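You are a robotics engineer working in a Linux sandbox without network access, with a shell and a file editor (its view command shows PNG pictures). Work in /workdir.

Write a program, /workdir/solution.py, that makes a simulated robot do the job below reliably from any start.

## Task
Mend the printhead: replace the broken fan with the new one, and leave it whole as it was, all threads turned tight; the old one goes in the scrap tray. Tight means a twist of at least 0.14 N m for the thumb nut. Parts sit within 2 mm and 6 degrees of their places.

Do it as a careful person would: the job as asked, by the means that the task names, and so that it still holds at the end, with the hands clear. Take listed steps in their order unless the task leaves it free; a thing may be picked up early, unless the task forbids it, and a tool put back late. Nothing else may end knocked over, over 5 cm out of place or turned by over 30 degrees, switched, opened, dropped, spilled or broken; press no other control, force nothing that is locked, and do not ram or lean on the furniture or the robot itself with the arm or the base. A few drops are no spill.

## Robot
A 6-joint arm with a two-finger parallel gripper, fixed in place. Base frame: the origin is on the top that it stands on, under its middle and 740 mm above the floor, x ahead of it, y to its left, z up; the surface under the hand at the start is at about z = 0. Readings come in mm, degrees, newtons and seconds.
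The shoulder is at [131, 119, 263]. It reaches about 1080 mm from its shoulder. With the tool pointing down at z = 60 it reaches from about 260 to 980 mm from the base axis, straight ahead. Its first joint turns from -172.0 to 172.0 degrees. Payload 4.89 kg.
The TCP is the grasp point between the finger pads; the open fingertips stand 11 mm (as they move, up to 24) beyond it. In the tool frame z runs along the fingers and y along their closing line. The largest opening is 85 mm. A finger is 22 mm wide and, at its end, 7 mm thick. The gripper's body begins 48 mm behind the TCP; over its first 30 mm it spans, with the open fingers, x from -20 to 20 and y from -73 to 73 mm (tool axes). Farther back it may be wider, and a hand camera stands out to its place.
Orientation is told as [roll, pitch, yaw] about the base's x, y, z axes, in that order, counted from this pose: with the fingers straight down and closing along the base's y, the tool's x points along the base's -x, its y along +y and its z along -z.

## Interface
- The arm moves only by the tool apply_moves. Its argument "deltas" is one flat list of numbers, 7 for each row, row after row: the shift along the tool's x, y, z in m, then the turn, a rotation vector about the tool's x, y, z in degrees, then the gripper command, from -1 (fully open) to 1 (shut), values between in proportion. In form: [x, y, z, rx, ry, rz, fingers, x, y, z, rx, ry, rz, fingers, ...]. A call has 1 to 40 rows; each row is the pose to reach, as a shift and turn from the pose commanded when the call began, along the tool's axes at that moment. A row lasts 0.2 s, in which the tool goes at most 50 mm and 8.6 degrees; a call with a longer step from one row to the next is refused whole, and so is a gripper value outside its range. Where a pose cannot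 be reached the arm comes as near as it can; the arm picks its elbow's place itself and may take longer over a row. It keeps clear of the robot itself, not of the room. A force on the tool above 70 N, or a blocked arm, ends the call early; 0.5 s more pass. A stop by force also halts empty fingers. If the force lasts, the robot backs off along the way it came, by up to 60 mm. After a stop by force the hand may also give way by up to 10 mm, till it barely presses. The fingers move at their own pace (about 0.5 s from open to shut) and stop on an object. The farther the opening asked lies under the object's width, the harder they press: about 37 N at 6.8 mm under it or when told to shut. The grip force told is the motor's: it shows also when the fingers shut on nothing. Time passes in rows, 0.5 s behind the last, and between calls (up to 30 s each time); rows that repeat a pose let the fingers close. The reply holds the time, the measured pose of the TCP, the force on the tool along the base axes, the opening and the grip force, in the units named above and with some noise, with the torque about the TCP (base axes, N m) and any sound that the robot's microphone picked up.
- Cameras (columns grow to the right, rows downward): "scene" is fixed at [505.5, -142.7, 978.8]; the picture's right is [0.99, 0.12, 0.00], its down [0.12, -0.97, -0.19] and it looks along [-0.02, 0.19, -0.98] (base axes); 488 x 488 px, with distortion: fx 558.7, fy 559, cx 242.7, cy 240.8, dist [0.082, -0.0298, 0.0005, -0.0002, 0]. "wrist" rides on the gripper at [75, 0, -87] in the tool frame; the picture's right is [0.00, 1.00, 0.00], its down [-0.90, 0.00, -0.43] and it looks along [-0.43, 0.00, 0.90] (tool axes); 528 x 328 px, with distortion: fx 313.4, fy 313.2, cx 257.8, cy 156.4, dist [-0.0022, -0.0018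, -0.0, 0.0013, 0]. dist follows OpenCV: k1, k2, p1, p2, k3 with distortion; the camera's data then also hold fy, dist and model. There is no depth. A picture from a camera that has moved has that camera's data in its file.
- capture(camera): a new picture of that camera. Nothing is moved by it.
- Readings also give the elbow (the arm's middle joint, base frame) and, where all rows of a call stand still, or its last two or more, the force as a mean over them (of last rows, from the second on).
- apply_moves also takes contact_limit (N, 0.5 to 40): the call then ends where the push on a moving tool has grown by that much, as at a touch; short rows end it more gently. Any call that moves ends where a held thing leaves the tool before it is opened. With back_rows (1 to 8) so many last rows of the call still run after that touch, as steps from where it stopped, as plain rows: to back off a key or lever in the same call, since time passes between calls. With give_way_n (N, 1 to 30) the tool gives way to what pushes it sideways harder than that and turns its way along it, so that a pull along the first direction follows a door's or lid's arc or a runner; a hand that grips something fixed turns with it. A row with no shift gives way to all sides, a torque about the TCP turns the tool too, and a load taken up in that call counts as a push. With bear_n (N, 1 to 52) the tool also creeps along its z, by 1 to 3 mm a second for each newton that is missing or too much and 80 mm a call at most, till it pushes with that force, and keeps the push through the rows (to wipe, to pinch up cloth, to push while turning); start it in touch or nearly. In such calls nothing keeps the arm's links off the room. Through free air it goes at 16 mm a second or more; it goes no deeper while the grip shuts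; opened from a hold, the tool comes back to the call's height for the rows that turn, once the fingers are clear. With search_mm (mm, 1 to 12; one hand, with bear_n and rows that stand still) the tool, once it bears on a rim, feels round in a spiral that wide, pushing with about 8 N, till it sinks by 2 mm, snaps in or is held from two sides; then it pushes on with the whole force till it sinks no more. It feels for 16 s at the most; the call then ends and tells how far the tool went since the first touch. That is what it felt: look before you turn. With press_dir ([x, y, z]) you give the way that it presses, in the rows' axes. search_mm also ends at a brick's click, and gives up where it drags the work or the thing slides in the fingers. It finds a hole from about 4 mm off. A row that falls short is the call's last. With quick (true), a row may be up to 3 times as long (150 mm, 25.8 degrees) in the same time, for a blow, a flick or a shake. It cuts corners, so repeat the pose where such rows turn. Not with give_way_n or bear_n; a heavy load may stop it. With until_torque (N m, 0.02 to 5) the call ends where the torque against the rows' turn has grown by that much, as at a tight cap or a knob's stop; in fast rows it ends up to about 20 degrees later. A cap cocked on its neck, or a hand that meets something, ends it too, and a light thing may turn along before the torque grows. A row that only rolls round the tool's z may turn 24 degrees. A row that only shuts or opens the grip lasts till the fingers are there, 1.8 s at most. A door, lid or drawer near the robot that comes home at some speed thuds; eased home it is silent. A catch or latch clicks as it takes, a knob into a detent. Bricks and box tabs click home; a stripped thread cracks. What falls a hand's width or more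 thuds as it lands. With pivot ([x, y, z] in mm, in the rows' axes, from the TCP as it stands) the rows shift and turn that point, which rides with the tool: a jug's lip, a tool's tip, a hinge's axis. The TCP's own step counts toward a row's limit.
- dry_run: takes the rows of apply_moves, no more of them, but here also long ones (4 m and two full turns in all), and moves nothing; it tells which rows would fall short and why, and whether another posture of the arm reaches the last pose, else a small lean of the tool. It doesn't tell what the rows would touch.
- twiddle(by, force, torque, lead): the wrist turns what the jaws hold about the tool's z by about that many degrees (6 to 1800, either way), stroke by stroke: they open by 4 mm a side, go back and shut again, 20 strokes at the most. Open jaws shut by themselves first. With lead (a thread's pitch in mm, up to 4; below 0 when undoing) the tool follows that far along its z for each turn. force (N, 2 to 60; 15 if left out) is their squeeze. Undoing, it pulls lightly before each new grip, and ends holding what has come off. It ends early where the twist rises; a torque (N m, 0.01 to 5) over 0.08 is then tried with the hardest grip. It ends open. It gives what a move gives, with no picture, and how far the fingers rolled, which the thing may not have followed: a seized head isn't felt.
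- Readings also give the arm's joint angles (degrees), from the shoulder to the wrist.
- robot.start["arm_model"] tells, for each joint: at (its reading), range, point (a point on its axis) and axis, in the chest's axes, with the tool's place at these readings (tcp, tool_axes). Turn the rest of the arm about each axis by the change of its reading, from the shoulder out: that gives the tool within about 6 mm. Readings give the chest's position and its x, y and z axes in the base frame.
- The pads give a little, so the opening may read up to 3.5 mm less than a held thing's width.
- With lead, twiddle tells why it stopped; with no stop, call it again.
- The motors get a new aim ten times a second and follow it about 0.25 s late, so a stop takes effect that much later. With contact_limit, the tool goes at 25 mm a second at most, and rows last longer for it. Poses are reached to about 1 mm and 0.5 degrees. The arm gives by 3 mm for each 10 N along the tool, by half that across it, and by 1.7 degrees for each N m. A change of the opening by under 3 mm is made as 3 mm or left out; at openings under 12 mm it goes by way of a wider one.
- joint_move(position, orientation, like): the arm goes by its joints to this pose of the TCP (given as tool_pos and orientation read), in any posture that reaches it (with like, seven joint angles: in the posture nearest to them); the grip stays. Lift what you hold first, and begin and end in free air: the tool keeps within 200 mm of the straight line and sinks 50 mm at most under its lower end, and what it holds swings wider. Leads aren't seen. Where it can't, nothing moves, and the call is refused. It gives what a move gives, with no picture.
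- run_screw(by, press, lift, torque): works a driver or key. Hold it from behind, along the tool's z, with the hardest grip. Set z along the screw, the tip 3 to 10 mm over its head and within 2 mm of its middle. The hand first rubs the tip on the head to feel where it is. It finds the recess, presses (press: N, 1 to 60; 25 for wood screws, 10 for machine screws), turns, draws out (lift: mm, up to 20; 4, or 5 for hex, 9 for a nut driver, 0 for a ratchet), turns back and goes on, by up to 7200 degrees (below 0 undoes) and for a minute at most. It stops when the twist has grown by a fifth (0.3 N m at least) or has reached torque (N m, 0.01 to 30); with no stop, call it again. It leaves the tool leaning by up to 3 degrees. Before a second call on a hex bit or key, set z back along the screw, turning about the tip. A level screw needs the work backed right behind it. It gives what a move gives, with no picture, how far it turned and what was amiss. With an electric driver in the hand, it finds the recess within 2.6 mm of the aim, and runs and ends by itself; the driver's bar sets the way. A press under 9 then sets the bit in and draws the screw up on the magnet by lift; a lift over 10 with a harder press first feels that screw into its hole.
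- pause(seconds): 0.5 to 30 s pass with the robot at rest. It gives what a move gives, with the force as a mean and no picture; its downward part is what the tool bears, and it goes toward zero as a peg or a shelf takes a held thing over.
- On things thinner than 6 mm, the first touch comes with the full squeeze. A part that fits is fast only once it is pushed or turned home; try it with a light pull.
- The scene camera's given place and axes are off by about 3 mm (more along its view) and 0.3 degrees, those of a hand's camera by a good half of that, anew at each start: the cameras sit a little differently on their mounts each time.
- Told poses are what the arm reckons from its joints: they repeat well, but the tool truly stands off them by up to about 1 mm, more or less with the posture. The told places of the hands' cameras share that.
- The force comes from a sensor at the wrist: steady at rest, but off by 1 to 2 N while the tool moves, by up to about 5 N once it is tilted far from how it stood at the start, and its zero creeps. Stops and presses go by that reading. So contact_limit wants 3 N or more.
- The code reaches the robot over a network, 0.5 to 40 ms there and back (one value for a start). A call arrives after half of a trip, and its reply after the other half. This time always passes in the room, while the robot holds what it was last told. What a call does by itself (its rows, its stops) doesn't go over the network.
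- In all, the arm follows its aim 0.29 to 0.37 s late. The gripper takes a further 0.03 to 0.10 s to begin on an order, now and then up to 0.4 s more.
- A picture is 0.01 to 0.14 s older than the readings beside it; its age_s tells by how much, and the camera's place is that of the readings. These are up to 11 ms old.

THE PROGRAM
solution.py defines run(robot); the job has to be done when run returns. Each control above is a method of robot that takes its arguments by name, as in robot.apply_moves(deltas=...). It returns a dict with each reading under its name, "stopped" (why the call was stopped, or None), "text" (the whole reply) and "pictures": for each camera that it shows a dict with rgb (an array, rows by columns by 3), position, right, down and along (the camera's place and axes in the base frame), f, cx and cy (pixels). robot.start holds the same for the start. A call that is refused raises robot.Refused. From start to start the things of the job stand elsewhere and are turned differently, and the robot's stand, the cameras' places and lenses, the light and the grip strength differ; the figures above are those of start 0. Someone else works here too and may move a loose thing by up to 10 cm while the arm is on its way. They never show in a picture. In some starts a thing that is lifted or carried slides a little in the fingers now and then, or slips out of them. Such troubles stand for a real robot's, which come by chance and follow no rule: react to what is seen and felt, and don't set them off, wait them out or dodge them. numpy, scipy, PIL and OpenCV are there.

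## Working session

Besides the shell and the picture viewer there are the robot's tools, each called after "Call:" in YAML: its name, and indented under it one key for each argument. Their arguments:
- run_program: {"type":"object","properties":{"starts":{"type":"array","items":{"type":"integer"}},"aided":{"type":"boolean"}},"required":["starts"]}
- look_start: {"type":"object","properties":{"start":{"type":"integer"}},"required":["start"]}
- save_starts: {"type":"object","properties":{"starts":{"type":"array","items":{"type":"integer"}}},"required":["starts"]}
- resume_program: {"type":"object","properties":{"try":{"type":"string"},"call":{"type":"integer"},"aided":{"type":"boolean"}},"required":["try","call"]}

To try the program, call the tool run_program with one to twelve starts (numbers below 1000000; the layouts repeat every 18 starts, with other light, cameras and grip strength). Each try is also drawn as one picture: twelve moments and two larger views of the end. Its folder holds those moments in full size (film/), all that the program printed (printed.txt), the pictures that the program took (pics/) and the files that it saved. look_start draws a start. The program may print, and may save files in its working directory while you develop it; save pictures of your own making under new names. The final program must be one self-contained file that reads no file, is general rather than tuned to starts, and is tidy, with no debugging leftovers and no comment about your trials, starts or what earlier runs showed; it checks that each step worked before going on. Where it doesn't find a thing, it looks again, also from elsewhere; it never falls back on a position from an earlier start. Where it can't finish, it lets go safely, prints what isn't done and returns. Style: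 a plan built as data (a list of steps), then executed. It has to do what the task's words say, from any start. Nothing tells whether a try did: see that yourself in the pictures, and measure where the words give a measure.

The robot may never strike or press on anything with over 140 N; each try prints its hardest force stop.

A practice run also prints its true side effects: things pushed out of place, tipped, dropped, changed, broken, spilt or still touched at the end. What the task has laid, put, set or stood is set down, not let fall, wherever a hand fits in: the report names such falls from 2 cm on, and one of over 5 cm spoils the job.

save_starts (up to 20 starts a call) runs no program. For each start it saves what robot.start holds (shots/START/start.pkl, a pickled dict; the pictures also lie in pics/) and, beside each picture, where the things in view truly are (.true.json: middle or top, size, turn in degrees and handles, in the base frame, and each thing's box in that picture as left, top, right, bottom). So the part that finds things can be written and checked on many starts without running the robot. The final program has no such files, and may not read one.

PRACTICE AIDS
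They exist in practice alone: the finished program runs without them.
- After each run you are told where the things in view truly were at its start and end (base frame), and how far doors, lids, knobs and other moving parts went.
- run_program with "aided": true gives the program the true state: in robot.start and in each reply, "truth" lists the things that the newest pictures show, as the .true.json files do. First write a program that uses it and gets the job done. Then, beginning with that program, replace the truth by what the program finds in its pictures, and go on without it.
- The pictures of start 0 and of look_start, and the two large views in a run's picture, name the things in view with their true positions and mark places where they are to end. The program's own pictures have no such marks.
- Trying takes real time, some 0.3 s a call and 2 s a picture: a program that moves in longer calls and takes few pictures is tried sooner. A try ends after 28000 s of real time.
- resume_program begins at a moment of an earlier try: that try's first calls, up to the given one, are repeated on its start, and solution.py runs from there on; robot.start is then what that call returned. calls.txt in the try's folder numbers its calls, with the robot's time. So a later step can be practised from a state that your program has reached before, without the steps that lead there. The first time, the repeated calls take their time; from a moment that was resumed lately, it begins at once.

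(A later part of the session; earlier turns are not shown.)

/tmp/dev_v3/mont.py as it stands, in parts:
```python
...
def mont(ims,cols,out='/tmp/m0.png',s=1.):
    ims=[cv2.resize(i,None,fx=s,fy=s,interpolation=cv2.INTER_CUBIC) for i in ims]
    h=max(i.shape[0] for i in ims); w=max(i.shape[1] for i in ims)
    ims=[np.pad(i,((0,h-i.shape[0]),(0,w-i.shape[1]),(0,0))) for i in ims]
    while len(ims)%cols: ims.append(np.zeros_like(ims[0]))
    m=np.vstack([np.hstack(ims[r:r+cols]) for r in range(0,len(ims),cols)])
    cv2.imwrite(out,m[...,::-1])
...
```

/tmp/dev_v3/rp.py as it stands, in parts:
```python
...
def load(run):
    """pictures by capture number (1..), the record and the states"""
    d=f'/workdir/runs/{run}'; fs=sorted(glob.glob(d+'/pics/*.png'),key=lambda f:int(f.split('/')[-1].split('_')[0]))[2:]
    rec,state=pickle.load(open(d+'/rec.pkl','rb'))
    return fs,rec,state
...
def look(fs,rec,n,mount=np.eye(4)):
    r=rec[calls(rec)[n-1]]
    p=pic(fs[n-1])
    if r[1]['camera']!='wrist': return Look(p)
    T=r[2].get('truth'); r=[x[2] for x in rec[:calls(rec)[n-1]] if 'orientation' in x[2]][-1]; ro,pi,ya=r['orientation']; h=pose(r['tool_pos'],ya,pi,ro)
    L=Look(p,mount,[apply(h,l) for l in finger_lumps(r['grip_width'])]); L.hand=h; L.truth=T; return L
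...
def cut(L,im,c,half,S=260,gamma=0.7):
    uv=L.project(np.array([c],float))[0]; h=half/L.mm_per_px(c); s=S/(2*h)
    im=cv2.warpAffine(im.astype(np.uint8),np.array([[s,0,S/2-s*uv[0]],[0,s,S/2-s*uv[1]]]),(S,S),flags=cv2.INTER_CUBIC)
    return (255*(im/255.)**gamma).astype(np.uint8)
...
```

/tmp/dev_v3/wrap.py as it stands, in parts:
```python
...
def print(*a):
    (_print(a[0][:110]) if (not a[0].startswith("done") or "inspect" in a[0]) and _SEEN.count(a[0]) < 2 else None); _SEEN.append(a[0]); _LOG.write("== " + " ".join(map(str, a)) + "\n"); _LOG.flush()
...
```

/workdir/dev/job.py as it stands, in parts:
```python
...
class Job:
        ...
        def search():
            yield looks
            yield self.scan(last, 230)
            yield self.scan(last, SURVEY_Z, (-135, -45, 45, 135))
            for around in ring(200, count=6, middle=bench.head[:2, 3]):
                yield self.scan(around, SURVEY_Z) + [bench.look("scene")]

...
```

Call:
run_program:
  starts: [62,67,68,69,70,71,72,73]
  aided: true

```text
start 62: the program ran to its end; ended at 1230 s after 687 calls; force stops 0; side effects: none; picture: runs/031_start62/film.png
truly, at the start (base frame, mm): new fan middle [634.0, 139.0, 8.0], turned -128.0 degrees; fan duct middle [520.0, 80.0, 68.0], turned 0.0 degrees; fan guard middle [510.0, 80.0, 79.0], turned 0.0 degrees; thumb nut middle [530.0, 100.0, 91.0], turned 0.0 degrees; thumb nut middle [490.0, 60.0, 91.0], turned 0.0 degrees; broken fan middle [510.0, 80.0, 54.0], turned 0.0 degrees; scrap tray top [770.0, 85.0, 4.0], turned 0.0 degrees; thing middle [70.0, 374.0, 83.0], turned 180.0 degrees; leaflet middle [600.0, 383.0, 133.0], turned 5.0 degrees
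truly, at the end (base frame, mm): new fan middle [510.0, 79.0, 54.0], turned -90.0 degrees; fan duct middle [566.0, 71.0, 30.0], turned -78.0 degrees; fan guard middle [451.0, 190.0, 5.0], turned 0.0 degrees; thumb nut middle [550.0, 179.0, 8.0], turned 24.0 degrees; thumb nut middle [491.0, -11.0, 8.0], turned 59.0 degrees; broken fan middle [771.0, 84.0, 12.0], turned 0.0 degrees; scrap tray top [770.0, 85.0, 4.0], turned 0.0 degrees; scrap tray middle [770.0, 85.0, 15.0], turned 0.0 degrees; leaflet middle [600.0, 383.0, 133.0], turned 5.0 degrees
fit the duct: the part slipped out of the fingers
fit the duct: the part slipped out of the fingers
fit the duct: the fingers did not get hold of the duct
fit the duct: the hand met something on its way down
fit the duct: the hand met something on its way down
fit the duct: the fingers did not get hold of the duct
Not done: fit the duct; fit the guard; screw the first nut on; screw the second nut on; tighten the first nut;

start 67: the program ran to its end; ended at 1760 s after 975 calls; force stops 0; side effects: none; picture: runs/031_start67/film.png
truly, at the start (base frame, mm): new fan middle [37.0, 780.0, 8.0], turned -125.0 degrees; fan duct middle [180.0, 780.0, 68.0], turned -90.0 degrees; fan guard middle [180.0, 790.0, 79.0], turned -90.0 degrees; thumb nut middle [200.0, 770.0, 91.0], turned -90.0 degrees; thumb nut middle [160.0, 810.0, 91.0], turned -90.0 degrees; broken fan middle [180.0, 790.0, 54.0], turned -90.0 degrees; scrap tray top [186.0, 556.0, 4.0], turned 69.0 degrees; scrap tray middle [186.0, 556.0, 15.0], turned 69.0 degrees; stepper driver middle [145.0, 176.0, 18.0], turned -90.0 degrees; stepper driver middle [195.0, 176.0, 18.0], turned -90.0 degrees
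truly, at the end (base frame, mm): new fan middle [180.0, 790.0, 53.0], turned -90.0 degrees; fan duct middle [180.0, 781.0, 68.0], turned -90.0 degrees; fan guard middle [180.0, 790.0, 79.0], turned -90.0 degrees; thumb nut middle [200.0, 770.0, 91.0], turned -21.0 degrees; thumb nut middle [160.0, 810.0, 91.0], turned -128.0 degrees; broken fan middle [186.0, 556.0, 12.0], turned -111.0 degrees; scrap tray top [186.0, 556.0, 4.0], turned 69.0 degrees; leaflet middle [424.0, 803.0, 133.0], turned -87.0 degrees; scrap tray middle [186.0, 556.0, 15.0], turned 69.0 degrees
undo the first nut: the part slipped out of the fingers
lay the first nut aside: the part slipped out of the fingers
lay the first nut aside: the part slipped out of the fingers
undo the second nut: the part slipped out of the fingers
lay the second nut aside: the nut 2 is not where it was
lay the second nut aside: the part slipped out of the fingers
lay the second nut aside: the part slipped out of the fingers
take the duct off: the part slipped out of the fingers
take the duct off: the part slipped out of the fingers
put the broken fan in the scrap tray: the part slipped out of the fingers
fit the new fan: the part slipped out of the fingers
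fit the new fan: the part slipped out of the fingers
fit the duct: the part slipped out of the fingers
done: inspect the printhead

start 68: the program ran to its end; ended at 1213 s after 830 calls; force stops 0; side effects: none; picture: runs/031_start68/film.png
truly, at the start (base frame, mm): new fan middle [530.0, -29.0, 8.0], turned -150.0 degrees; fan duct middle [470.0, 80.0, 68.0], turned 0.0 degrees; fan guard middle [460.0, 80.0, 79.0], turned 0.0 degrees; thumb nut middle [480.0, 100.0, 91.0], turned 0.0 degrees; thumb nut middle [440.0, 60.0, 91.0], turned 0.0 degrees; broken fan middle [460.0, 80.0, 54.0], turned 0.0 degrees; scrap tray top [720.0, 85.0, 4.0], turned 0.0 degrees; scrap tray middle [720.0, 85.0, 15.0], turned 0.0 degrees; leaflet middle [455.0, 327.0, 133.0], turned 19.0 degrees
truly, at the end (base frame, mm): new fan middle [530.0, -29.0, 8.0], turned -150.0 degrees; fan duct middle [524.0, 86.0, 29.0], turned -54.0 degrees; fan guard middle [580.0, 150.0, 5.0], turned 0.0 degrees; thumb nut middle [559.0, 79.0, 8.0], turned 26.0 degrees; thumb nut middle [450.0, -90.0, 8.0], turned -154.0 degrees; broken fan middle [460.0, 80.0, 54.0], turned 0.0 degrees; scrap tray top [720.0, 85.0, 4.0], turned 0.0 degrees; leaflet middle [436.0, 362.0, 133.0], turned 11.0 degrees; scrap tray middle [720.0, 85.0, 15.0], turned 0.0 degrees
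undo the second nut: the part slipped out of the fingers
lay the second nut aside: the part slipped out of the fingers
lay the second nut aside: the nut 2 is not where it was
take the duct off: the part slipped out of the fingers
take the duct off: the part slipped out of the fingers
take the duct off: the fingers did not get hold of the duct
take the duct off: the fingers did not get hold of the duct
take the duct off: the hand met something on its way down
take the duct off: the hand met something on its way down
Not done: take the duct off; put the broken fan in the scrap tray; fit the new fan; fit the duct; fit the guar

start 69: the program ran to its end; ended at 1138 s after 441 calls; force stops 0; side effects: none; picture: runs/031_start69/film.png
truly, at the start (base frame, mm): new fan middle [232.0, 647.0, 8.0], turned 93.0 degrees; fan duct middle [180.0, 781.0, 68.0], turned -90.0 degrees; fan guard middle [180.0, 790.0, 79.0], turned -90.0 degrees; thumb nut middle [200.0, 770.0, 91.0], turned -90.0 degrees; thumb nut middle [160.0, 810.0, 91.0], turned -90.0 degrees; broken fan middle [180.0, 790.0, 54.0], turned -90.0 degrees; scrap tray top [185.0, 530.0, 4.0], turned -90.0 degrees; scrap tray middle [185.0, 530.0, 15.0], turned -90.0 degrees; thing middle [504.0, 330.0, 83.0], turned 90.0 degrees; leaflet middle [513.0, 742.0, 133.0], turned -91.0 degrees
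truly, at the end (base frame, mm): new fan middle [180.0, 790.0, 53.0], turned 90.0 degrees; fan duct middle [180.0, 780.0, 68.0], turned -90.0 degrees; fan guard middle [180.0, 790.0, 79.0], turned -90.0 degrees; thumb nut middle [200.0, 770.0, 91.0], turned -61.0 degrees; thumb nut middle [160.0, 810.0, 91.0], turned 58.0 degrees; broken fan middle [185.0, 531.0, 12.0], turned -90.0 degrees; scrap tray top [185.0, 530.0, 4.0], turned -90.0 degrees; scrap tray middle [185.0, 530.0, 15.0], turned -90.0 degrees; leaflet middle [513.0, 742.0, 133.0], turned -91.0 degrees
fit the duct: the part slipped out of the fingers
fit the duct: the part slipped out of the fingers
fit the guard: the part slipped out of the fingers
done: inspect the printhead

start 70: the program ran to its end; ended at 1484 s after 804 calls; force stops 0; side effects: none; picture: runs/031_start70/film.png
truly, at the start (base frame, mm): new fan middle [442.0, 214.0, 8.0], turned 61.0 degrees; fan duct middle [520.0, 80.0, 68.0], turned 0.0 degrees; fan guard middle [510.0, 80.0, 79.0], turned 0.0 degrees; thumb nut middle [530.0, 100.0, 91.0], turned 0.0 degrees; thumb nut middle [490.0, 60.0, 91.0], turned 0.0 degrees; broken fan middle [510.0, 80.0, 54.0], turned 0.0 degrees; scrap tray top [770.0, 85.0, 4.0], turned 0.0 degrees; leaflet middle [603.0, 389.0, 133.0], turned 0.0 degrees; scrap tray middle [770.0, 85.0, 15.0], turned 0.0 degrees
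truly, at the end (base frame, mm): new fan middle [510.0, 80.0, 53.0], turned 0.0 degrees; fan duct middle [519.0, 80.0, 68.0], turned 1.0 degrees; fan guard middle [510.0, 80.0, 79.0], turned 1.0 degrees; thumb nut middle [530.0, 100.0, 91.0], turned 134.0 degrees; thumb nut middle [490.0, 60.0, 91.0], turned 25.0 degrees; broken fan middle [771.0, 91.0, 12.0], turned -3.0 degrees; scrap tray top [772.0, 93.0, 4.0], turned -3.0 degrees; leaflet middle [603.0, 389.0, 133.0], turned 0.0 degrees; scrap tray middle [772.0, 93.0, 15.0], turned -3.0 degrees
take the duct off: the part slipped out of the fingers
take the duct off: the part slipped out of the fingers
fit the new fan: the part slipped out of the fingers
screw the first nut on: the part slipped out of the fingers
screw the first nut on: the part slipped out of the fingers
done: inspect the printhead

start 71: the program ran to its end; ended at 1315 s after 728 calls; force stops 0; side effects: none; picture: runs/031_start71/film.png
truly, at the start (base frame, mm): new fan middle [96.0, -481.0, 8.0], turned 154.0 degrees; fan duct middle [180.0, -419.0, 68.0], turned -90.0 degrees; fan guard middle [180.0, -410.0, 79.0], turned -90.0 degrees; thumb nut middle [200.0, -430.0, 91.0], turned -90.0 degrees; thumb nut middle [160.0, -390.0, 91.0], turned -90.0 degrees; broken fan middle [180.0, -410.0, 54.0], turned -90.0 degrees; scrap tray top [274.0, -517.0, 4.0], turned 30.0 degrees; leaflet middle [495.0, -481.0, 133.0], turned -92.0 degrees; scrap tray middle [274.0, -517.0, 15.0], turned 30.0 degrees
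truly, at the end (base frame, mm): new fan middle [181.0, -410.0, 53.0], turned 180.0 degrees; fan duct middle [180.0, -419.0, 68.0], turned -89.0 degrees; fan guard middle [180.0, -410.0, 79.0], turned -90.0 degrees; thumb nut middle [200.0, -430.0, 91.0], turned 42.0 degrees; thumb nut middle [160.0, -390.0, 91.0], turned -75.0 degrees; broken fan middle [274.0, -516.0, 12.0], turned -150.0 degrees; scrap tray top [274.0, -517.0, 4.0], turned 30.0 degrees; scrap tray middle [274.0, -517.0, 15.0], turned 30.0 degrees; leaflet middle [495.0, -481.0, 133.0], turned -92.0 degrees
take the duct off: the part slipped out of the fingers
put the broken fan in the scrap tray: the part slipped out of the fingers
fit the duct: the part slipped out of the fingers
done: inspect the printhead

start 72: the program ran to its end; ended at 1907 s after 857 calls; force stops 0; side effects: none; picture: runs/031_start72/film.png
truly, at the start (base frame, mm): new fan middle [582.0, 179.0, 8.0], turned -107.0 degrees; fan duct middle [470.0, 130.0, 68.0], turned 0.0 degrees; fan guard middle [460.0, 130.0, 79.0], turned 0.0 degrees; thumb nut middle [480.0, 150.0, 91.0], turned 0.0 degrees; thumb nut middle [440.0, 110.0, 91.0], turned 0.0 degrees; broken fan middle [460.0, 130.0, 54.0], turned 0.0 degrees; scrap tray top [644.0, 32.0, 4.0], turned 138.0 degrees; leaflet middle [385.0, 369.0, 133.0], turned 9.0 degrees; scrap tray middle [644.0, 32.0, 15.0], turned 138.0 degrees
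truly, at the end (base frame, mm): new fan middle [460.0, 129.0, 53.0], turned -90.0 degrees; fan duct middle [470.0, 130.0, 68.0], turned 0.0 degrees; fan guard middle [460.0, 130.0, 79.0], turned 0.0 degrees; thumb nut middle [480.0, 150.0, 91.0], turned -9.0 degrees; thumb nut middle [440.0, 110.0, 91.0], turned 135.0 degrees; broken fan middle [645.0, 32.0, 12.0], turned -42.0 degrees; scrap tray top [644.0, 32.0, 4.0], turned 138.0 degrees; leaflet middle [385.0, 369.0, 133.0], turned 9.0 degrees; scrap tray middle [644.0, 32.0, 15.0], turned 138.0 degrees
undo the second nut: the part slipped out of the fingers
undo the second nut: the part slipped out of the fingers
put the broken fan in the scrap tray: the part slipped out of the fingers
screw the first nut on: the part slipped out of the fingers
screw the first nut on: the part slipped out of the fingers
screw the second nut on: the part slipped out of the fingers
screw the second nut on: the part slipped out of the fingers
done: inspect the printhead

start 73: the program ran to its end; ended at 1142 s after 473 calls; force stops 0; side effects: none; picture: runs/031_start73/film.png
truly, at the start (base frame, mm): new fan middle [373.0, 279.0, 8.0], turned -33.0 degrees; fan duct middle [420.0, 130.0, 68.0], turned 0.0 degrees; fan guard middle [410.0, 130.0, 79.0], turned 0.0 degrees; thumb nut middle [430.0, 150.0, 91.0], turned 0.0 degrees; thumb nut middle [390.0, 110.0, 91.0], turned 0.0 degrees; broken fan middle [410.0, 130.0, 54.0], turned 0.0 degrees; scrap tray top [632.0, 158.0, 4.0], turned 70.0 degrees; leaflet middle [482.0, 446.0, 133.0], turned 5.0 degrees; scrap tray middle [632.0, 158.0, 15.0], turned 70.0 degrees
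truly, at the end (base frame, mm): new fan middle [410.0, 130.0, 53.0], turned -180.0 degrees; fan duct middle [419.0, 130.0, 68.0], turned 0.0 degrees; fan guard middle [410.0, 130.0, 79.0], turned 0.0 degrees; thumb nut middle [430.0, 150.0, 91.0], turned 13.0 degrees; thumb nut middle [390.0, 110.0, 91.0], turned 32.0 degrees; broken fan middle [632.0, 159.0, 12.0], turned 70.0 degrees; scrap tray top [632.0, 158.0, 4.0], turned 70.0 degrees; scrap tray middle [632.0, 158.0, 15.0], turned 70.0 degrees; leaflet middle [482.0, 446.0, 133.0], turned 5.0 degrees
put the broken fan in the scrap tray: the part slipped out of the fingers
fit the guard: the part slipped out of the fingers
done: inspect the printhead
```

```bash
cd /workdir; awk '/done: take the guard off/{f=1} f' runs/031_start68/trace.txt | grep -v "^[0-9]* dry" | grep -v capture | cut -c1-210 | grep -E "INJ|#|==|stopped" | head -70
```

```text
== done: take the guard off
   # grasp duct [ 0.    0.   15.92  0.    0.    0.  ] 54 0.46 1.23 TRUE [([469.0, 80.0, 68.0], 0.0, 0)]
   # confirm duct [459.68  79.27  68.07] yaw -0.2 tilt 0.3 merit 0.94 TRUE [([469.0, 80.0, 68.0], 0.0, 0)]
   # held duct [459.9   79.11  67.95] yaw 0.0 tilt 0.1 merit 0.88 [  0.2   -0.2  -16.55  -0.26   0.02  -0.29] TRUE [([470.0, 80.0, 68.0], 0.0, 0)]
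494 INJECT drop of duct at [459.5, 79.3, 99.1]
== take the duct off: the part slipped out of the fingers
   # identify duct [459.7   79.15  68.01] yaw 0.4 tilt 0.1 merit 0.89 TRUE [([469.0, 80.0, 68.0], 0.0, 0)]
   # grasp duct [ 0.    0.   15.92  0.    0.    0.  ] 54 0.46 1.23 TRUE [([469.0, 80.0, 68.0], 0.0, 0)]
   # confirm duct [459.55  78.72  67.88] yaw 0.3 tilt 0.1 merit 0.94 TRUE [([469.0, 80.0, 68.0], 0.0, 0)]
   # held duct [459.43  78.67  67.93] yaw 0.1 tilt 0.2 merit 0.89 [  0.06  -0.59 -16.17  -0.08   0.08  -0.27] TRUE [([469.0, 80.0, 68.0], 0.0, 0)]
   # spot [609.53   9.73  22.84] 6.54
532 INJECT drop of duct at [521.3, 50.9, 90.2]
== take the duct off: the part slipped out of the fingers
   # identify duct [517.83  92.74  30.14] yaw -48.2 tilt 53.4 merit 0.92 TRUE [([524.0, 86.0, 29.0], -54.0, 53)]
   # grasp duct [ 21.98 -26.19   0.    85.99  31.3   31.3 ] 14 42.00 70.75 TRUE [([524.0, 86.0, 29.0], -54.0, 53)]
   # confirm duct [518.52  92.68  29.1 ] yaw -50.0 tilt 53.7 merit 0.96 TRUE [([524.0, 86.0, 29.0], -54.0, 53)]
564 apply [10, 7] t815.4 [521.6, 51.5, 52.0] [50.5, 39.8, -24.4] F[-0.2, -0.8, 1.6] Tz-0.1 w28.3 f0.1 j7 -10.3  stopped in row 9: the force on the tool changed by as much as was asked; th
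== take the duct off: the fingers did not get hold of the duct
   # identify duct [517.89  92.83  30.26] yaw -48.2 tilt 53.4 merit 0.90 TRUE [([524.0, 86.0, 29.0], -54.0, 53)]
   # grasp duct [ 11.69 -32.13   0.    89.    15.69  15.69] 14 42.00 70.53 TRUE [([524.0, 86.0, 29.0], -54.0, 53)]
   # confirm duct [518.03  91.94  29.78] yaw -47.8 tilt 54.1 merit 0.95 TRUE [([524.0, 86.0, 29.0], -54.0, 53)]
598 apply [9, 7] t863.3 [510.2, 55.6, 64.1] [41.3, 27.0, -40.1] F[1.5, -1.1, 1.1] Tz0.04 w27.6 f0.1 j7 6.9  stopped in row 7: the force on the tool changed by as much as was asked; th
== take the duct off: the fingers did not get hold of the duct
   # identify duct [517.92  92.75  29.94] yaw -48.1 tilt 53.4 merit 0.91 TRUE [([524.0, 86.0, 29.0], -54.0, 53)]
   # grasp duct [ -0.   -34.19   0.    90.     0.    -0.  ] 14 42.00 70.37 TRUE [([524.0, 86.0, 29.0], -54.0, 53)]
629 apply [10, 6] t903.2 [489.6, 58.7, 90.4] [37.6, 11.5, -53.8] F[1.1, 0.5, 3.4] Tz-0.03 w27.9 f0.0 j7 25.9  stopped in row 9: the force on the tool changed by as much as was asked; th
== take the duct off: the hand met something on its way down
   # grasp duct [-11.69 -32.13   0.    89.   -15.69 -15.69] 14 42.00 70.34 TRUE [([524.0, 86.0, 29.0], -54.0, 53)]
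634 apply [13, 6] t909.1 [476.8, 79.2, 97.2] [36.7, -4.7, -65.8] F[1.9, 0.0, 1.3] Tz0.0 w28.3 f0.5 j7 48.9  stopped in row 11: the force on the tool changed by as much as was asked; t
== take the duct off: the hand met something on its way down
   # grasp duct [-21.98 -26.19   0.    85.99 -31.3  -31.3 ] 14 42.00 70.45 TRUE [([524.0, 86.0, 29.0], -54.0, 53)]
639 apply [14, 6] t915.0 [470.2, 102.2, 93.4] [39.6, -20.5, -78.5] F[0.9, 0.2, -0.1] Tz-0.11 w28.3 f0.1 j7 68.2  stopped in row 12: the force on the tool changed by as much as was asked; t
== take the duct off: the hand met something on its way down
   # grasp duct [-32.13 -11.69   0.   -58.63 -83.74  83.74] 14 42.00 70.77 TRUE [([524.0, 86.0, 29.0], -54.0, 53)]
646 apply [12, 6] t936.3 [470.7, 133.5, 75.9] [-53.1, 41.5, 76.3] F[-0.2, 0.4, -0.5] Tz-0.15 w28.3 f0.1 j7 -91.7  stopped in row 9: the force on the tool changed by as much as was asked; th
== take the duct off: the hand met something on its way down
   # grasp duct [ 21.98 -26.19   0.    85.99  31.3   31.3 ] 14 42.00 74.75 TRUE [([524.0, 86.0, 29.0], -54.0, 53)]
   # confirm duct [517.94  92.22  29.47] yaw -49.3 tilt 54.0 merit 0.94 TRUE [([524.0, 86.0, 29.0], -54.0, 53)]
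654 apply [9, 7] t952.0 [520.9, 51.5, 51.4] [50.4, 40.5, -23.9] F[-0.6, -0.4, 2.0] Tz-0.14 w28.3 f0.1 j7 -10.5  stopped in row 8: the force on the tool changed by as much as was asked; th
== take the duct off: the fingers did not get hold of the duct
   # identify duct [517.91  92.71  29.91] yaw -48.2 tilt 53.4 merit 0.90 TRUE [([524.0, 86.0, 29.0], -54.0, 53)]
   # grasp duct [ 11.69 -32.13   0.    89.    15.69  15.69] 14 42.00 74.53 TRUE [([524.0, 86.0, 29.0], -54.0, 53)]
   # confirm duct [517.98  92.28  29.71] yaw -48.1 tilt 53.4 merit 0.93 TRUE [([524.0, 86.0, 29.0], -54.0, 53)]
688 apply [10, 7] t999.6 [508.8, 51.3, 68.2] [41.9, 26.8, -40.2] F[2.6, 0.4, 2.2] Tz-0.03 w27.9 f0.0 j7 5.9  stopped in row 6: the force on the tool changed by as much as was asked; th
== take the duct off: the fingers did not get hold of the duct
   # identify duct [517.82  92.7   30.06] yaw -48.1 tilt 53.4 merit 0.91 TRUE [([524.0, 86.0, 29.0], -54.0, 53)]
   # grasp duct [ -0.   -34.19   0.    90.     0.    -0.  ] 14 42.00 74.37 TRUE [([524.0, 86.0, 29.0], -54.0, 53)]
719 apply [10, 6] t1039.7 [490.0, 58.6, 90.6] [37.3, 11.1, -53.6] F[1.7, 0.3, 3.1] Tz0.06 w27.9 f0.1 j7 25.9  stopped in row 9: the force on the tool changed by as much as was asked; th
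== take the duct off: the hand met something on its way down
   # grasp duct [-11.69 -32.13   0.    89.   -15.69 -15.69] 14 42.00 74.34 TRUE [([524.0, 86.0, 29.0], -54.0, 53)]
724 apply [12, 6] t1045.5 [477.0, 79.9, 97.1] [36.7, -4.9, -65.8] F[-0.9, 0.2, 4.7] Tz-0.05 w28.3 f0.1 j7 49.0  stopped in row 10: the force on the tool changed by as much as was asked; t
== take the duct off: the hand met something on its way down
   # grasp duct [-21.98 -26.19   0.    85.99 -31.3  -31.3 ] 14 42.00 74.45 TRUE [([524.0, 86.0, 29.0], -54.0, 53)]
729 apply [14, 6] t1051.3 [470.0, 101.9, 93.2] [39.8, -20.5, -78.2] F[1.2, -0.1, 2.5] Tz-0.11 w28.3 f0.1 j7 67.7  stopped in row 12: the force on the tool changed by as much as was asked; t
== take the duct off: the hand met something on its way down
   # grasp duct [-32.13 -11.69   0.   -58.63 -83.74  83.74] 14 42.00 74.77 TRUE [([524.0, 86.0, 29.0], -54.0, 53)]
736 apply [12, 6] t1072.6 [469.7, 133.2, 75.4] [-53.0, 41.3, 76.8] F[-0.5, 2.2, -1.0] Tz-0.17 w28.3 f0.0 j7 -92.2  stopped in row 9: the force on the tool changed by as much as was asked; th
== take the duct off: the hand met something on its way down
   # grasp duct [ 21.98 -26.19   0.    85.99  31.3   31.3 ] 14 42.00 78.75 TRUE [([524.0, 86.0, 29.0], -54.0, 53)]
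   # confirm duct [518.08  92.1   29.39] yaw -49.6 tilt 54.1 merit 0.96 TRUE [([524.0, 86.0, 29.0], -54.0, 53)]
744 apply [10, 7] t1088.5 [520.8, 51.7, 52.2] [50.3, 40.3, -24.0] F[-0.4, -0.6, 2.2] Tz-0.09 w28.3 f0.0 j7 -10.5  stopped in row 9: the force on the tool changed by as much as was asked; th
== take the duct off: the fingers did not get hold of the duct
   # identify duct [517.94  92.68  29.82] yaw -48.1 tilt 53.3 merit 0.91 TRUE [([524.0, 86.0, 29.0], -54.0, 53)]
   # grasp duct [ 11.69 -32.13   0.    89.    15.69  15.69] 14 42.00 78.53 TRUE [([524.0, 86.0, 29.0], -54.0, 53)]
   # confirm duct [517.73  91.93  29.76] yaw -47.9 tilt 54.2 merit 0.95 TRUE [([524.0, 86.0, 29.0], -54.0, 53)]
778 apply [9, 7] t1136.0 [508.0, 49.8, 68.9] [41.7, 26.6, -40.5] F[2.6, 0.5, 2.7] Tz0.0 w27.9 f0.0 j7 6.1  stopped in row 5: the force on the tool changed by as much as was asked; th
== take the duct off: the fingers did not get hold of the duct
   # identify duct [517.86  92.6   29.98] yaw -48.2 tilt 53.3 merit 0.90 TRUE [([524.0, 86.0, 29.0], -54.0, 53)]
   # grasp duct [ -0.   -34.19   0.    90.     0.    -0.  ] 14 42.00 78.37 TRUE [([524.0, 86.0, 29.0], -54.0, 53)]
809 apply [9, 6] t1175.3 [490.0, 58.4, 90.6] [37.4, 11.2, -53.9] F[1.6, 0.0, 3.2] Tz0.05 w27.9 f0.1 j7 26.1  stopped in row 8: the force on the tool changed by as much as was asked; th
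```

```bash
cd /workdir; awk '/done: fit the new fan/{f=1} f' runs/031_start62/trace.txt | grep -v "^[0-9]* dry" | grep -v capture | cut -c1-210 | grep -E "INJ|#|==|stopped" | head -50
```

```text
== done: fit the new fan
   # grasp duct [ 0.    0.   15.92  0.    0.    0.  ] 54 0.46 0.50 TRUE [([580.0, -51.0, 7.0], 0.0, 0)]
   # confirm duct [569.77 -50.26   6.92] yaw 0.1 tilt 0.0 merit 0.98 TRUE [([580.0, -51.0, 7.0], 0.0, 0)]
   # held duct [569.5  -50.98   6.97] yaw 0.1 tilt 0.0 merit 0.97 [ -0.63  -0.55 -16.03   0.07   0.1    0.1 ] TRUE [([580.0, -51.0, 7.0], 0.0, 0)]
276 apply [21] t613.4 [534.0, 26.9, 94.9] [-0.1, -0.2, 0.0] F[0.6, 0.5, 1.0] Tz-0.01 w0.0 f26.8 j7 -13.1  stopped in row 13: the held thing left the tool; the commanded pose is now 
== fit the duct: the part slipped out of the fingers
   # identify duct [545.75  -3.64   6.64] yaw -3.4 tilt 0.0 merit 0.90 TRUE [([556.0, -4.0, 7.0], -3.0, 0)]
   # grasp duct [ 3.81  0.   21.59  0.   10.    0.  ] 54 8.95 10.04 TRUE [([556.0, -4.0, 7.0], -3.0, 0)]
   # confirm duct [545.82  -3.65   6.73] yaw -3.4 tilt 0.0 merit 0.89 TRUE [([556.0, -4.0, 7.0], -3.0, 0)]
   # held duct [545.63  -3.89   6.56] yaw -3.3 tilt 0.2 merit 0.91 [ -0.37  -0.39 -22.23   0.18 -10.02  -0.04] TRUE [([556.0, -5.0, 7.0], -3.0, 0)]
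   # spot [573.81 -49.98  28.5 ] 0.85
   # held duct [570.12 -50.4   17.65] yaw -3.3 tilt 0.9 merit 0.87 [ -0.09  -0.6  -21.82   0.15  -9.31   0.07] TRUE [([580.0, -51.0, 18.0], -3.0, 1)]
318 apply [15, 4] t668.3 [573.8, -49.6, 31.2] [0.0, 9.7, -3.3] F[0.6, 1.0, 2.1] Tz0.04 w53.8 f32.5 j7 -15.7  stopped in row 8: the force on the tool changed by as much as was asked; th
   # confirm duct [570.08 -49.84   6.9 ] yaw -3.3 tilt 0.0 merit 0.94 TRUE [([580.0, -51.0, 7.0], -3.0, 0)]
   # grasp duct [ 0.    0.   15.92  0.    0.    0.  ] 54 0.46 0.50 TRUE [([580.0, -51.0, 7.0], -3.0, 0)]
   # confirm duct [569.76 -49.92   6.81] yaw -3.2 tilt 0.0 merit 0.97 TRUE [([580.0, -51.0, 7.0], -3.0, 0)]
   # held duct [569.67 -50.07   6.96] yaw -3.2 tilt 0.1 merit 0.97 [ -0.02  -0.37 -16.54  -0.05  -0.34   0.09] TRUE [([580.0, -51.0, 7.0], -3.0, 0)]
332 INJECT drop of duct at [509.1, 79.8, 121.4]
== fit the duct: the part slipped out of the fingers
   # identify duct [564.03  79.98  32.18] yaw -69.4 tilt 54.4 merit 0.91 TRUE [([566.0, 71.0, 30.0], -78.0, 55)]
   # grasp duct [-32.13 -11.69   0.   -58.63 -83.74  83.74] 14 42.00 70.68 TRUE [([566.0, 71.0, 30.0], -78.0, 55)]
   # confirm duct [563.78  80.28  31.62] yaw -68.8 tilt 54.4 merit 0.90 TRUE [([566.0, 71.0, 30.0], -78.0, 55)]
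365 apply [10, 7] t737.1 [540.4, 129.7, 67.0] [-47.2, 37.5, 55.9] F[-1.4, 2.4, 1.1] Tz0.22 w27.7 f0.1 j7 -52.4  stopped in row 4: the force on the tool changed by as much as was asked; th
== fit the duct: the fingers did not get hold of the duct
   # identify duct [564.03  80.08  31.89] yaw -69.3 tilt 54.4 merit 0.91 TRUE [([566.0, 71.0, 30.0], -78.0, 55)]
   # grasp duct [ -21.98  -26.19    0.    -37.89 -104.09  104.09] 14 42.00 70.38 TRUE [([566.0, 71.0, 30.0], -78.0, 55)]
396 apply [13, 6] t779.2 [525.6, 103.3, 92.2] [-36.8, 15.3, 78.2] F[-0.7, 0.1, 2.3] Tz0.06 w28.5 f0.1 j7 -82.2  stopped in row 12: the force on the tool changed by as much as was asked; t
== fit the duct: the hand met something on its way down
   # grasp duct [-11.69 -32.13   0.    89.   -15.69 -15.69] 14 42.00 70.31 TRUE [([566.0, 71.0, 30.0], -78.0, 55)]
402 apply [12, 6] t792.0 [523.3, 79.2, 90.6] [35.6, 0.7, -89.7] F[0.5, -0.1, 2.6] Tz0.02 w28.1 f0.1 j7 81.4  stopped in row 12: the force on the tool changed by as much as was asked; t
== fit the duct: the hand met something on its way down
   # grasp duct [  5.94 -33.67   0.    89.75   7.85   7.85] 14 42.00 70.49 TRUE [([566.0, 71.0, 30.0], -78.0, 55)]
407 apply [11, 6] t798.5 [529.5, 43.8, 88.1] [39.8, 24.9, -71.2] F[1.9, -0.9, 2.3] Tz0.12 w28.5 f0.1 j7 49.3  stopped in row 10: the force on the tool changed by as much as was asked; t
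== fit the duct: the hand met something on its way down
   # grasp duct [ 17.1  -29.61   0.    87.75  23.51  23.51] 14 42.00 70.71 TRUE [([566.0, 71.0, 30.0], -78.0, 55)]
   # confirm duct [563.51  79.72  31.6 ] yaw -69.1 tilt 54.9 merit 0.98 TRUE [([566.0, 71.0, 30.0], -78.0, 55)]
415 apply [9, 7] t815.2 [540.3, 30.3, 64.4] [48.8, 39.4, -54.3] F[2.9, -2.4, 1.5] Tz0.27 w28.5 f0.1 j7 19.4  stopped in row 4: the force on the tool changed by as much as was asked; th
== fit the duct: the fingers did not get hold of the duct
   # identify duct [564.12  79.89  31.79] yaw -69.4 tilt 54.5 merit 0.92 TRUE [([566.0, 71.0, 30.0], -78.0, 55)]
   # grasp duct [-32.13 -11.69   0.   -58.63 -83.74  83.74] 14 42.00 74.68 TRUE [([566.0, 71.0, 30.0], -78.0, 55)]
   # confirm duct [564.32  80.09  31.61] yaw -68.8 tilt 54.3 merit 0.89 TRUE [([566.0, 71.0, 30.0], -78.0, 55)]
450 apply [10, 7] t871.9 [539.5, 129.7, 67.1] [-47.2, 37.7, 56.3] F[-1.0, 1.8, 0.8] Tz0.15 w28.5 f0.0 j7 -53.1  stopped in row 4: the force on the tool changed by as much as was asked; th
== fit the duct: the fingers did not get hold of the duct
   # identify duct [563.96  79.92  32.05] yaw -69.4 tilt 54.5 merit 0.91 TRUE [([566.0, 71.0, 30.0], -78.0, 55)]
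   # grasp duct [ -21.98  -26.19    0.    -37.89 -104.09  104.09] 14 42.00 74.38 TRUE [([566.0, 71.0, 30.0], -78.0, 55)]
481 apply [13, 6] t913.5 [525.5, 103.4, 92.1] [-36.9, 15.3, 78.5] F[-1.1, 0.1, 2.9] Tz0.06 w28.1 f0.1 j7 -82.6  stopped in row 12: the force on the tool changed by as much as was asked; t
== fit the duct: the hand met something on its way down
   # grasp duct [-11.69 -32.13   0.    89.   -15.69 -15.69] 14 42.00 74.31 TRUE [([566.0, 71.0, 30.0], -78.0, 55)]
   # confirm duct [563.44  79.59  31.58] yaw -71.3 tilt 54.9 merit 0.78 TRUE [([566.0, 71.0, 30.0], -78.0, 55)]
489 apply [10, 7] t927.8 [522.7, 78.6, 89.7] [35.5, 0.9, -90.1] F[0.0, -0.4, 3.0] Tz0.03 w28.1 f0.0 j7 81.9  stopped in row 3: the force on the tool changed by as much as was asked; th
```

```bash
cd /workdir; grep -n -B8 "identify duct \[517.83" runs/031_start68/trace.txt | grep capture; grep -B8 "identify duct \[564.03  79.98" runs/031_start62/trace.txt | grep capture; cd dev; cat > a.py <<'E'
from rp import *
import re
ims=[]
for run,pat,step,c in (('031_start68','identify duct \[517.83','take the duct off',(505,88,35)),('031_start62','identify duct \[564.03  79.98','fit the duct',(552,80,35))):
    fs,rec,st=load(run); s=st[step]
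    t=open(f'/workdir/runs/{run}/trace.txt').read(); i=re.search(pat,t).start()
    ns=[int(x) for x in re.findall(r'capture wrist pic (\d+)',t[:i])][-3:]
    for n in ns:
        L=look(fs,rec,n,s['mount']); ims.append(cut(L,L.rgb,c,70,380))
mont(ims,3)
E
python3 a.py
```

```text
455-545 capture wrist pic 80
457-549 capture wrist pic 81
459-553 capture wrist pic 82
461-557 capture wrist pic 83
345 capture wrist pic 63
349 capture wrist pic 64
353 capture wrist pic 65
357 capture wrist pic 66/workdir/dev/a.py:4: SyntaxWarning: invalid escape sequence '\['
  for run,pat,step,c in (('031_start68','identify duct \[517.83','take the duct off',(505,88,35)),('031_start62','identify duct \[564.03  79.98','fit the duct',(552,80,35))):
/workdir/dev/a.py:4: SyntaxWarning: invalid escape sequence '\['
  for run,pat,step,c in (('031_start68','identify duct \[517.83','take the duct off',(505,88,35)),('031_start62','identify duct \[564.03  79.98','fit the duct',(552,80,35))):
```

View /tmp/m0.png

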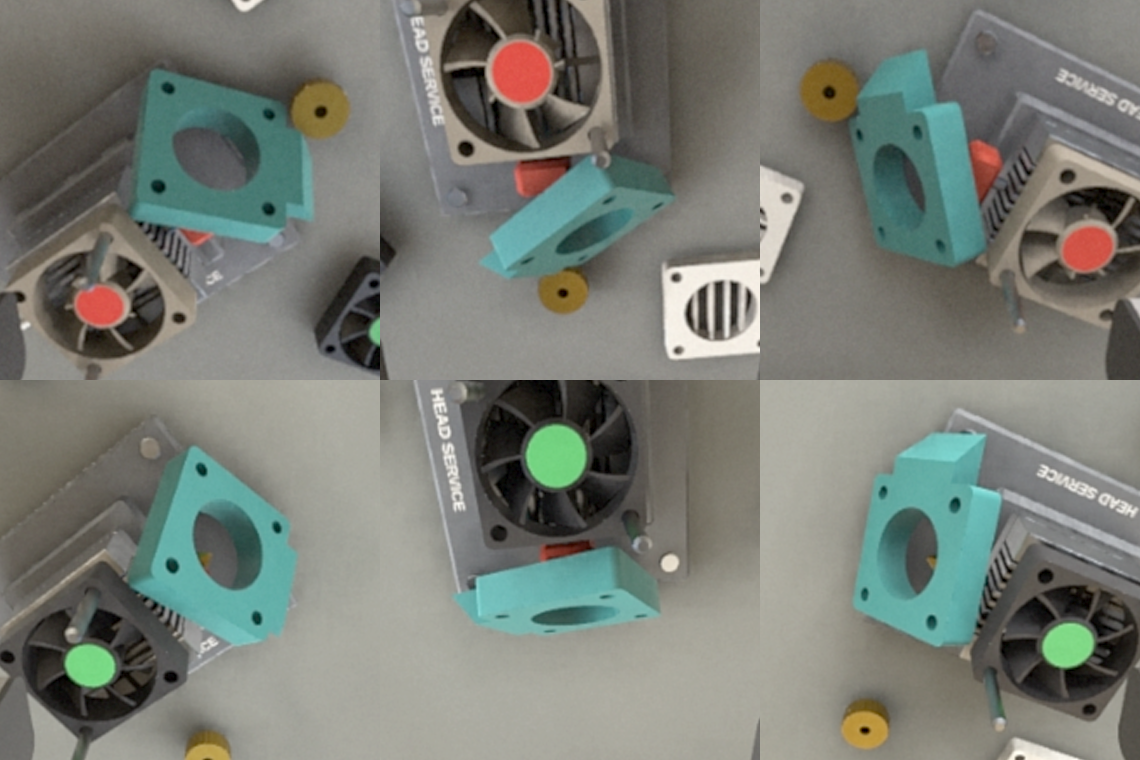

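```bash
cd /workdir; python3 - <<'E'
import glob,re,collections,numpy as np
rows=[]
for f in sorted(glob.glob('runs/01[5-9]_*/trace.txt')+glob.glob('runs/0[23]*_*/trace.txt')):
    L=open(f).read().split('\n')
    for i,l in enumerate(L):
        m=re.match(r'   # grasp (.+?) \[(.*?)\] (\d+) ([\d.]+) ([\d.]+)',l)
        if not m: continue
        out='?'
        for k in L[i+1:]:
            if k.startswith('   # held'): out='ok';break
            if k.startswith('   # grasp'): out='again';break
            if k.startswith('=='): out=k.split(': ')[-1];break
        rows.append((float(m[5])-float(m[4]),float(m[4]),m[1],out,f.split('/')[1]))
print(len(rows))
for lo,hi in ((0,2),(2,4),(4,6),(6,9),(9,12),(12,16),(16,22),(22,28),(28,1e4)):
    c=collections.Counter(re.sub(r'(nut \d|duct|guard|old fan|new fan)','X',r[3]) for r in rows if lo<=r[0]<hi); print(lo,hi,dict(c))
for r in rows:
    if 6<=r[0]<28: print(np.round(r[0],1),*r[1:])
print(collections.Counter((r[2][:3],int(r[1]//7*7)) for r in rows))
E
```

```text
1381
0 2 {'ok': 1234, 'the arm fell short of a pose': 12, 'the X is not where it was': 47, 'the fingers did not get hold of the X': 3, 'the hand met something on its way down': 2, 'again': 2}
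2 4 {'ok': 13, 'the arm fell short of a pose': 1, 'again': 1, 'the hand met something on its way down': 1}
4 6 {'ok': 5, 'the fingers did not get hold of the X': 4}
6 9 {'the fingers did not get hold of the X': 2, 'ok': 1}
9 12 {}
12 16 {}
16 22 {'again': 1}
22 28 {'ok': 3}
28 10000.0 {'the arm fell short of a pose': 9, 'the hand met something on its way': 1, 'the hand met something on its way down': 23, 'the fingers did not get hold of the X': 15, 'ok': 1}
27.8 0.42 new fan ok 016_start4
27.8 10.0 nut 2 ok 017_start29
8.6 6.92 new fan the fingers did not get hold of the new fan 019_start25
18.4 16.71 nut 1 again 020_start19
9.0 1.38 guard ok 022_start27
27.8 0.46 duct ok 024_start51
8.6 1.38 guard the fingers did not get hold of the guard 030_start64
Counter({('nut', 0): 252, ('duc', 0): 213, ('gua', 0): 187, ('nut', 7): 131, ('duc', 14): 122, ('new', 0): 120, ('old', 0): 114, ('new', 7): 95, ('nut', 14): 75, ('duc', 42): 36, ('duc', 7): 9, ('new', 14): 8, ('new', 21): 5, ('duc', 21): 5, ('nut', 21): 3, ('old', 7): 3, ('gua', 7): 1, ('old', 21): 1, ('old', 14): 1})
```

```bash
cd /workdir; grep -A14 "grasp duct.* 0.46 28" runs/024_start51/trace.txt | cut -c1-250 | head -40; grep -B14 "grasp duct.* 0.46 28" runs/024_start51/trace.txt | cut -c1-250 | head -20; python3 - <<'E'
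import glob,re,collections,numpy as np
for f in sorted(glob.glob('runs/01[5-9]_*/trace.txt')+glob.glob('runs/0[23]*_*/trace.txt')):
    for l in open(f):
        m=re.match(r'   # grasp (.+?) \[(.*?)\] (\d+) ([\d.]+) ([\d.]+)',l)
        if m and (float(m[5])-float(m[4])>15 or float(m[4])>20) and '031' not in f: print(f.split('/')[1],l.strip()[:170])
E
```

```text
   # grasp duct [  0.     0.    15.92   0.     0.   180.  ] 54 0.46 28.30
271 apply [2] t616.9 [363.7, 766.9, 204.2] [0.0, -0.1, 179.0] F[-0.3, 1.6, 1.0] Tz0.01 w68.5 f0.0 j7 -120.0  
273 apply [17] t621.0 [362.8, 769.6, 154.4] [-0.2, 0.3, 90.5] F[0.1, 0.8, 1.1] Tz0.01 w68.5 f0.1 j7 -31.2  
274 apply [22, 6] t626.1 [362.9, 770.4, 58.0] [0.2, -0.3, 90.5] F[-0.2, 1.1, 1.1] Tz0.02 w68.5 f0.1 j7 -31.4  
275 capture wrist pic 54
   # confirm duct [362.84 769.87   6.59] yaw -89.4 tilt 0.0 merit 0.92
276 apply [9, 7] t628.8 [362.9, 769.8, 22.1] [-0.3, -0.1, 90.5] F[-0.1, 1.3, 1.0] Tz0.01 w68.5 f0.1 j7 -31.3  
277 apply [3] t630.3 [363.1, 769.9, 22.4] [-0.2, 0.0, 90.5] F[0.3, 1.2, 0.4] Tz0.01 w54.0 f38.7 j7 -31.3  
278 capture wrist pic 55
   # held duct [362.3  769.75   6.96] yaw -89.3 tilt 0.5 merit 0.91 [  -0.14    0.85  -15.44   -0.46    1.   -179.82]
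279 apply [2, 14] t631.6 [363.1, 770.0, 30.6] [-0.2, 0.0, 90.5] F[0.8, 0.9, 0.2] Tz0.0 w54.0 f39.2 j7 -31.3  
281 apply [27] t637.7 [179.4, 789.6, 120.5] [-0.3, -0.1, 90.0] F[0.1, 1.1, 0.9] Tz-0.01 w54.0 f38.7 j7 -18.2  
282 capture wrist pic 56
   # held duct [178.96 789.23 104.76] yaw -89.8 tilt 0.5 merit 0.89 [  -0.4     0.53  -15.73   -0.7     0.95 -179.8 ]
283 apply [2] t639.1 [179.4, 790.1, 116.1] [-1.0, -0.5, 90.1] F[0.7, 1.1, 0.9] Tz0.0 w54.0 f39.0 j7 -18.1  
245 apply [2] t585.9 [318.3, 829.9, 58.2] [0.0, 0.4, 89.9] F[-0.4, 0.4, 0.9] Tz0.02 w85.3 f0.1 j7 -26.0  
248 apply [20] t590.7 [309.6, 800.7, 229.5] [-0.3, 0.2, -176.6] F[-0.2, 0.7, 0.0] Tz0.01 w85.3 f0.0 j7 -119.9  
249 capture wrist pic 48
252 apply [21] t595.7 [309.6, 800.8, 229.7] [0.2, 0.1, 63.6] F[-0.2, 1.0, 0.9] Tz-0.01 w85.3 f0.1 j7 -0.1  
253 capture wrist pic 49
256 apply [21] t600.8 [309.7, 801.1, 229.0] [0.0, 0.1, -56.3] F[0.7, 0.7, 0.7] Tz-0.01 w85.3 f0.1 j7 119.8  
257 capture wrist pic 50
260 apply [8] t603.2 [363.5, 766.5, 165.0] [0.1, -0.5, -61.1] F[-0.3, 0.5, 1.1] Tz0.03 w85.3 f0.0 j7 120.2  
261 capture wrist pic 51
264 apply [21] t608.3 [363.4, 765.8, 172.8] [0.4, -0.1, 58.7] F[0.0, 0.5, 1.1] Tz0.0 w85.3 f0.0 j7 0.2  
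265 capture wrist pic 52
268 apply [21] t613.4 [363.7, 766.9, 204.2] [0.0, -0.1, 179.0] F[0.0, 1.6, 1.2] Tz0.01 w85.3 f0.1 j7 -120.0  
269 capture wrist pic 53
   # identify duct [362.84 769.93   6.73] yaw -89.5 tilt 0.0 merit 0.83
   # grasp duct [  0.     0.    15.92   0.     0.   180.  ] 54 0.46 28.30
016_start4 # grasp new fan [ 0.   0.  16.3  0.   0.   0. ] 50 0.42 28.19 TRUE [([630.0, 150.0, 8.0], -103.0, 0)]
017_start25 # grasp nut 1 [  9.26  16.03  -0.76 -51.8   89.72  43.47] 22 10.17 38.54 TRUE [([544.0, -246.0, 15.0], 138.0, 43), ([417.0, -294.0, 8.0], 73.0, 0)]
017_start25 # grasp nut 1 [  9.26  16.03  -0.76 -51.8   89.72  43.47] 22 10.17 38.54 TRUE [([544.0, -246.0, 15.0], 138.0, 43), ([417.0, -294.0, 8.0], 73.0, 0)]
017_start25 # grasp nut 1 [  9.26  16.03  -0.76 -51.8   89.72  43.47] 22 10.17 38.54 TRUE [([544.0, -246.0, 15.0], 138.0, 43), ([417.0, -294.0, 8.0], 73.0, 0)]
017_start25 # grasp nut 1 [  9.26  16.03  -0.76 -51.8   89.72  43.47] 22 10.17 38.54 TRUE [([544.0, -246.0, 15.0], 138.0, 43), ([417.0, -294.0, 8.0], 73.0, 0)]
017_start25 # grasp nut 1 [  9.26  16.03  -0.76 -51.8   89.72  43.47] 22 10.17 38.54 TRUE [([544.0, -246.0, 15.0], 138.0, 43), ([417.0, -294.0, 8.0], 73.0, 0)]
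017_start25 # grasp nut 1 [  9.26  16.03  -0.76 -51.8   89.72  43.47] 22 10.17 38.54 TRUE [([544.0, -246.0, 15.0], 138.0, 43), ([417.0, -294.0, 8.0], 73.0, 0)]
017_start25 # grasp nut 1 [  9.26  16.03  -0.76 -51.8   89.72  43.47] 22 10.17 38.54 TRUE [([544.0, -246.0, 15.0], 138.0, 43), ([417.0, -294.0, 8.0], 73.0, 0)]
017_start25 # grasp nut 1 [  9.26  16.03  -0.76 -51.8   89.72  43.47] 22 10.17 38.54 TRUE [([544.0, -246.0, 15.0], 138.0, 43), ([417.0, -294.0, 8.0], 73.0, 0)]
017_start25 # grasp nut 1 [  9.26  16.03  -0.76 -51.8   89.72  43.47] 22 10.17 38.54 TRUE [([544.0, -246.0, 15.0], 138.0, 43), ([417.0, -294.0, 8.0], 73.0, 0)]
017_start25 # grasp nut 1 [  9.26  16.03  -0.76 -51.8   89.72  43.47] 22 10.17 38.54 TRUE [([544.0, -246.0, 15.0], 138.0, 43), ([417.0, -294.0, 8.0], 73.0, 0)]
017_start25 # grasp nut 1 [  9.26  16.03  -0.76 -51.8   89.72  43.47] 22 10.17 38.54 TRUE [([544.0, -246.0, 15.0], 138.0, 43), ([417.0, -294.0, 8.0], 73.0, 0)]
017_start25 # grasp nut 1 [  9.26  16.03  -0.76 -51.8   89.72  43.47] 22 10.17 38.54 TRUE [([544.0, -246.0, 15.0], 138.0, 43), ([417.0, -294.0, 8.0], 73.0, 0)]
017_start29 # grasp nut 2 [ -16.28    9.4     2.5  -110.4    29.58  110.4 ] 22 10.00 37.80 TRUE [([445.0, -233.0, 91.0], 60.0, 0), ([349.0, -200.0, 11.0], 40.0, 90)]
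020_start19 # grasp nut 1 [-11.99  20.77  10.57 -61.82  35.69 107.07] 22 16.71 35.16 TRUE [([568.0, 204.0, 11.0], 32.0, 90), ([390.0, 110.0, 91.0], 0.0, 0)]
020_start19 # grasp nut 1 [   4.83    1.29  -18.3    23.49 -178.46    0.  ] 22 21.93 25.67 TRUE [([562.0, 171.0, 8.0], 158.0, 180), ([390.0, 110.0, 91.0], 0.0, 0)]
020_start20 # grasp nut 1 [  -0.     -0.    -20.3   127.28 -127.28    0.  ] 22 22.00 22.00 TRUE [([160.0, -560.0, 8.0], -121.0, 180), ([153.0, -374.0, 8.0], -75.0, 0)]
021_start19 # grasp new fan [  0.   -0.  -22.3 180.   -0.    0. ] 50 22.62 23.32 TRUE [([406.0, 224.0, 8.0], -130.0, 180)]
021_start19 # grasp new fan [  -0.     -0.    -16.3   127.28 -127.28    0.  ] 50 21.43 21.43 TRUE [([308.0, 250.0, 8.0], 140.0, 180)]
021_start22 # grasp duct [  -6.13    0.    -16.84 -177.27    0.     31.26] 54 22.25 22.86 TRUE [([403.0, 204.0, 7.0], 73.0, 180)]
021_start28 # grasp new fan [  -0.     0.   -16.3   -0.  -180.    -0. ] 50 21.43 22.15 TRUE [([210.0, 814.0, 8.0], 55.0, 180)]
021_start28 # grasp new fan [  0.   -0.  -16.3 180.   -0.    0. ] 50 21.43 21.43 TRUE [([175.0, 818.0, 8.0], 40.0, 180)]
022_start18 # grasp duct [  -3.11    0.    -17.65   -0.   -170.     -0.  ] 54 22.15 23.03 TRUE [([523.0, 2.0, 7.0], 95.0, 180)]
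022_start18 # grasp duct [  -0.      0.    -15.92   -0.   -180.     -0.  ] 54 21.46 21.76 TRUE [([470.0, -9.0, 7.0], -176.0, 180)]
022_start18 # grasp duct [  -0.      0.    -15.92   -0.   -180.     -0.  ] 54 21.46 21.46 TRUE [([510.0, -53.0, 7.0], 107.0, 180)]
022_start27 # grasp duct [  0.    -0.   -17.92 180.    -0.     0.  ] 54 21.88 25.82 TRUE [([415.0, -199.0, 16.0], -14.0, 167)]
022_start28 # grasp new fan [  0.   -0.  -16.3 180.   -0.    0. ] 50 21.43 21.43 TRUE [([251.0, 810.0, 8.0], 151.0, 180)]
024_start51 # grasp duct [  0.     0.    15.92   0.     0.   180.  ] 54 0.46 28.30
```

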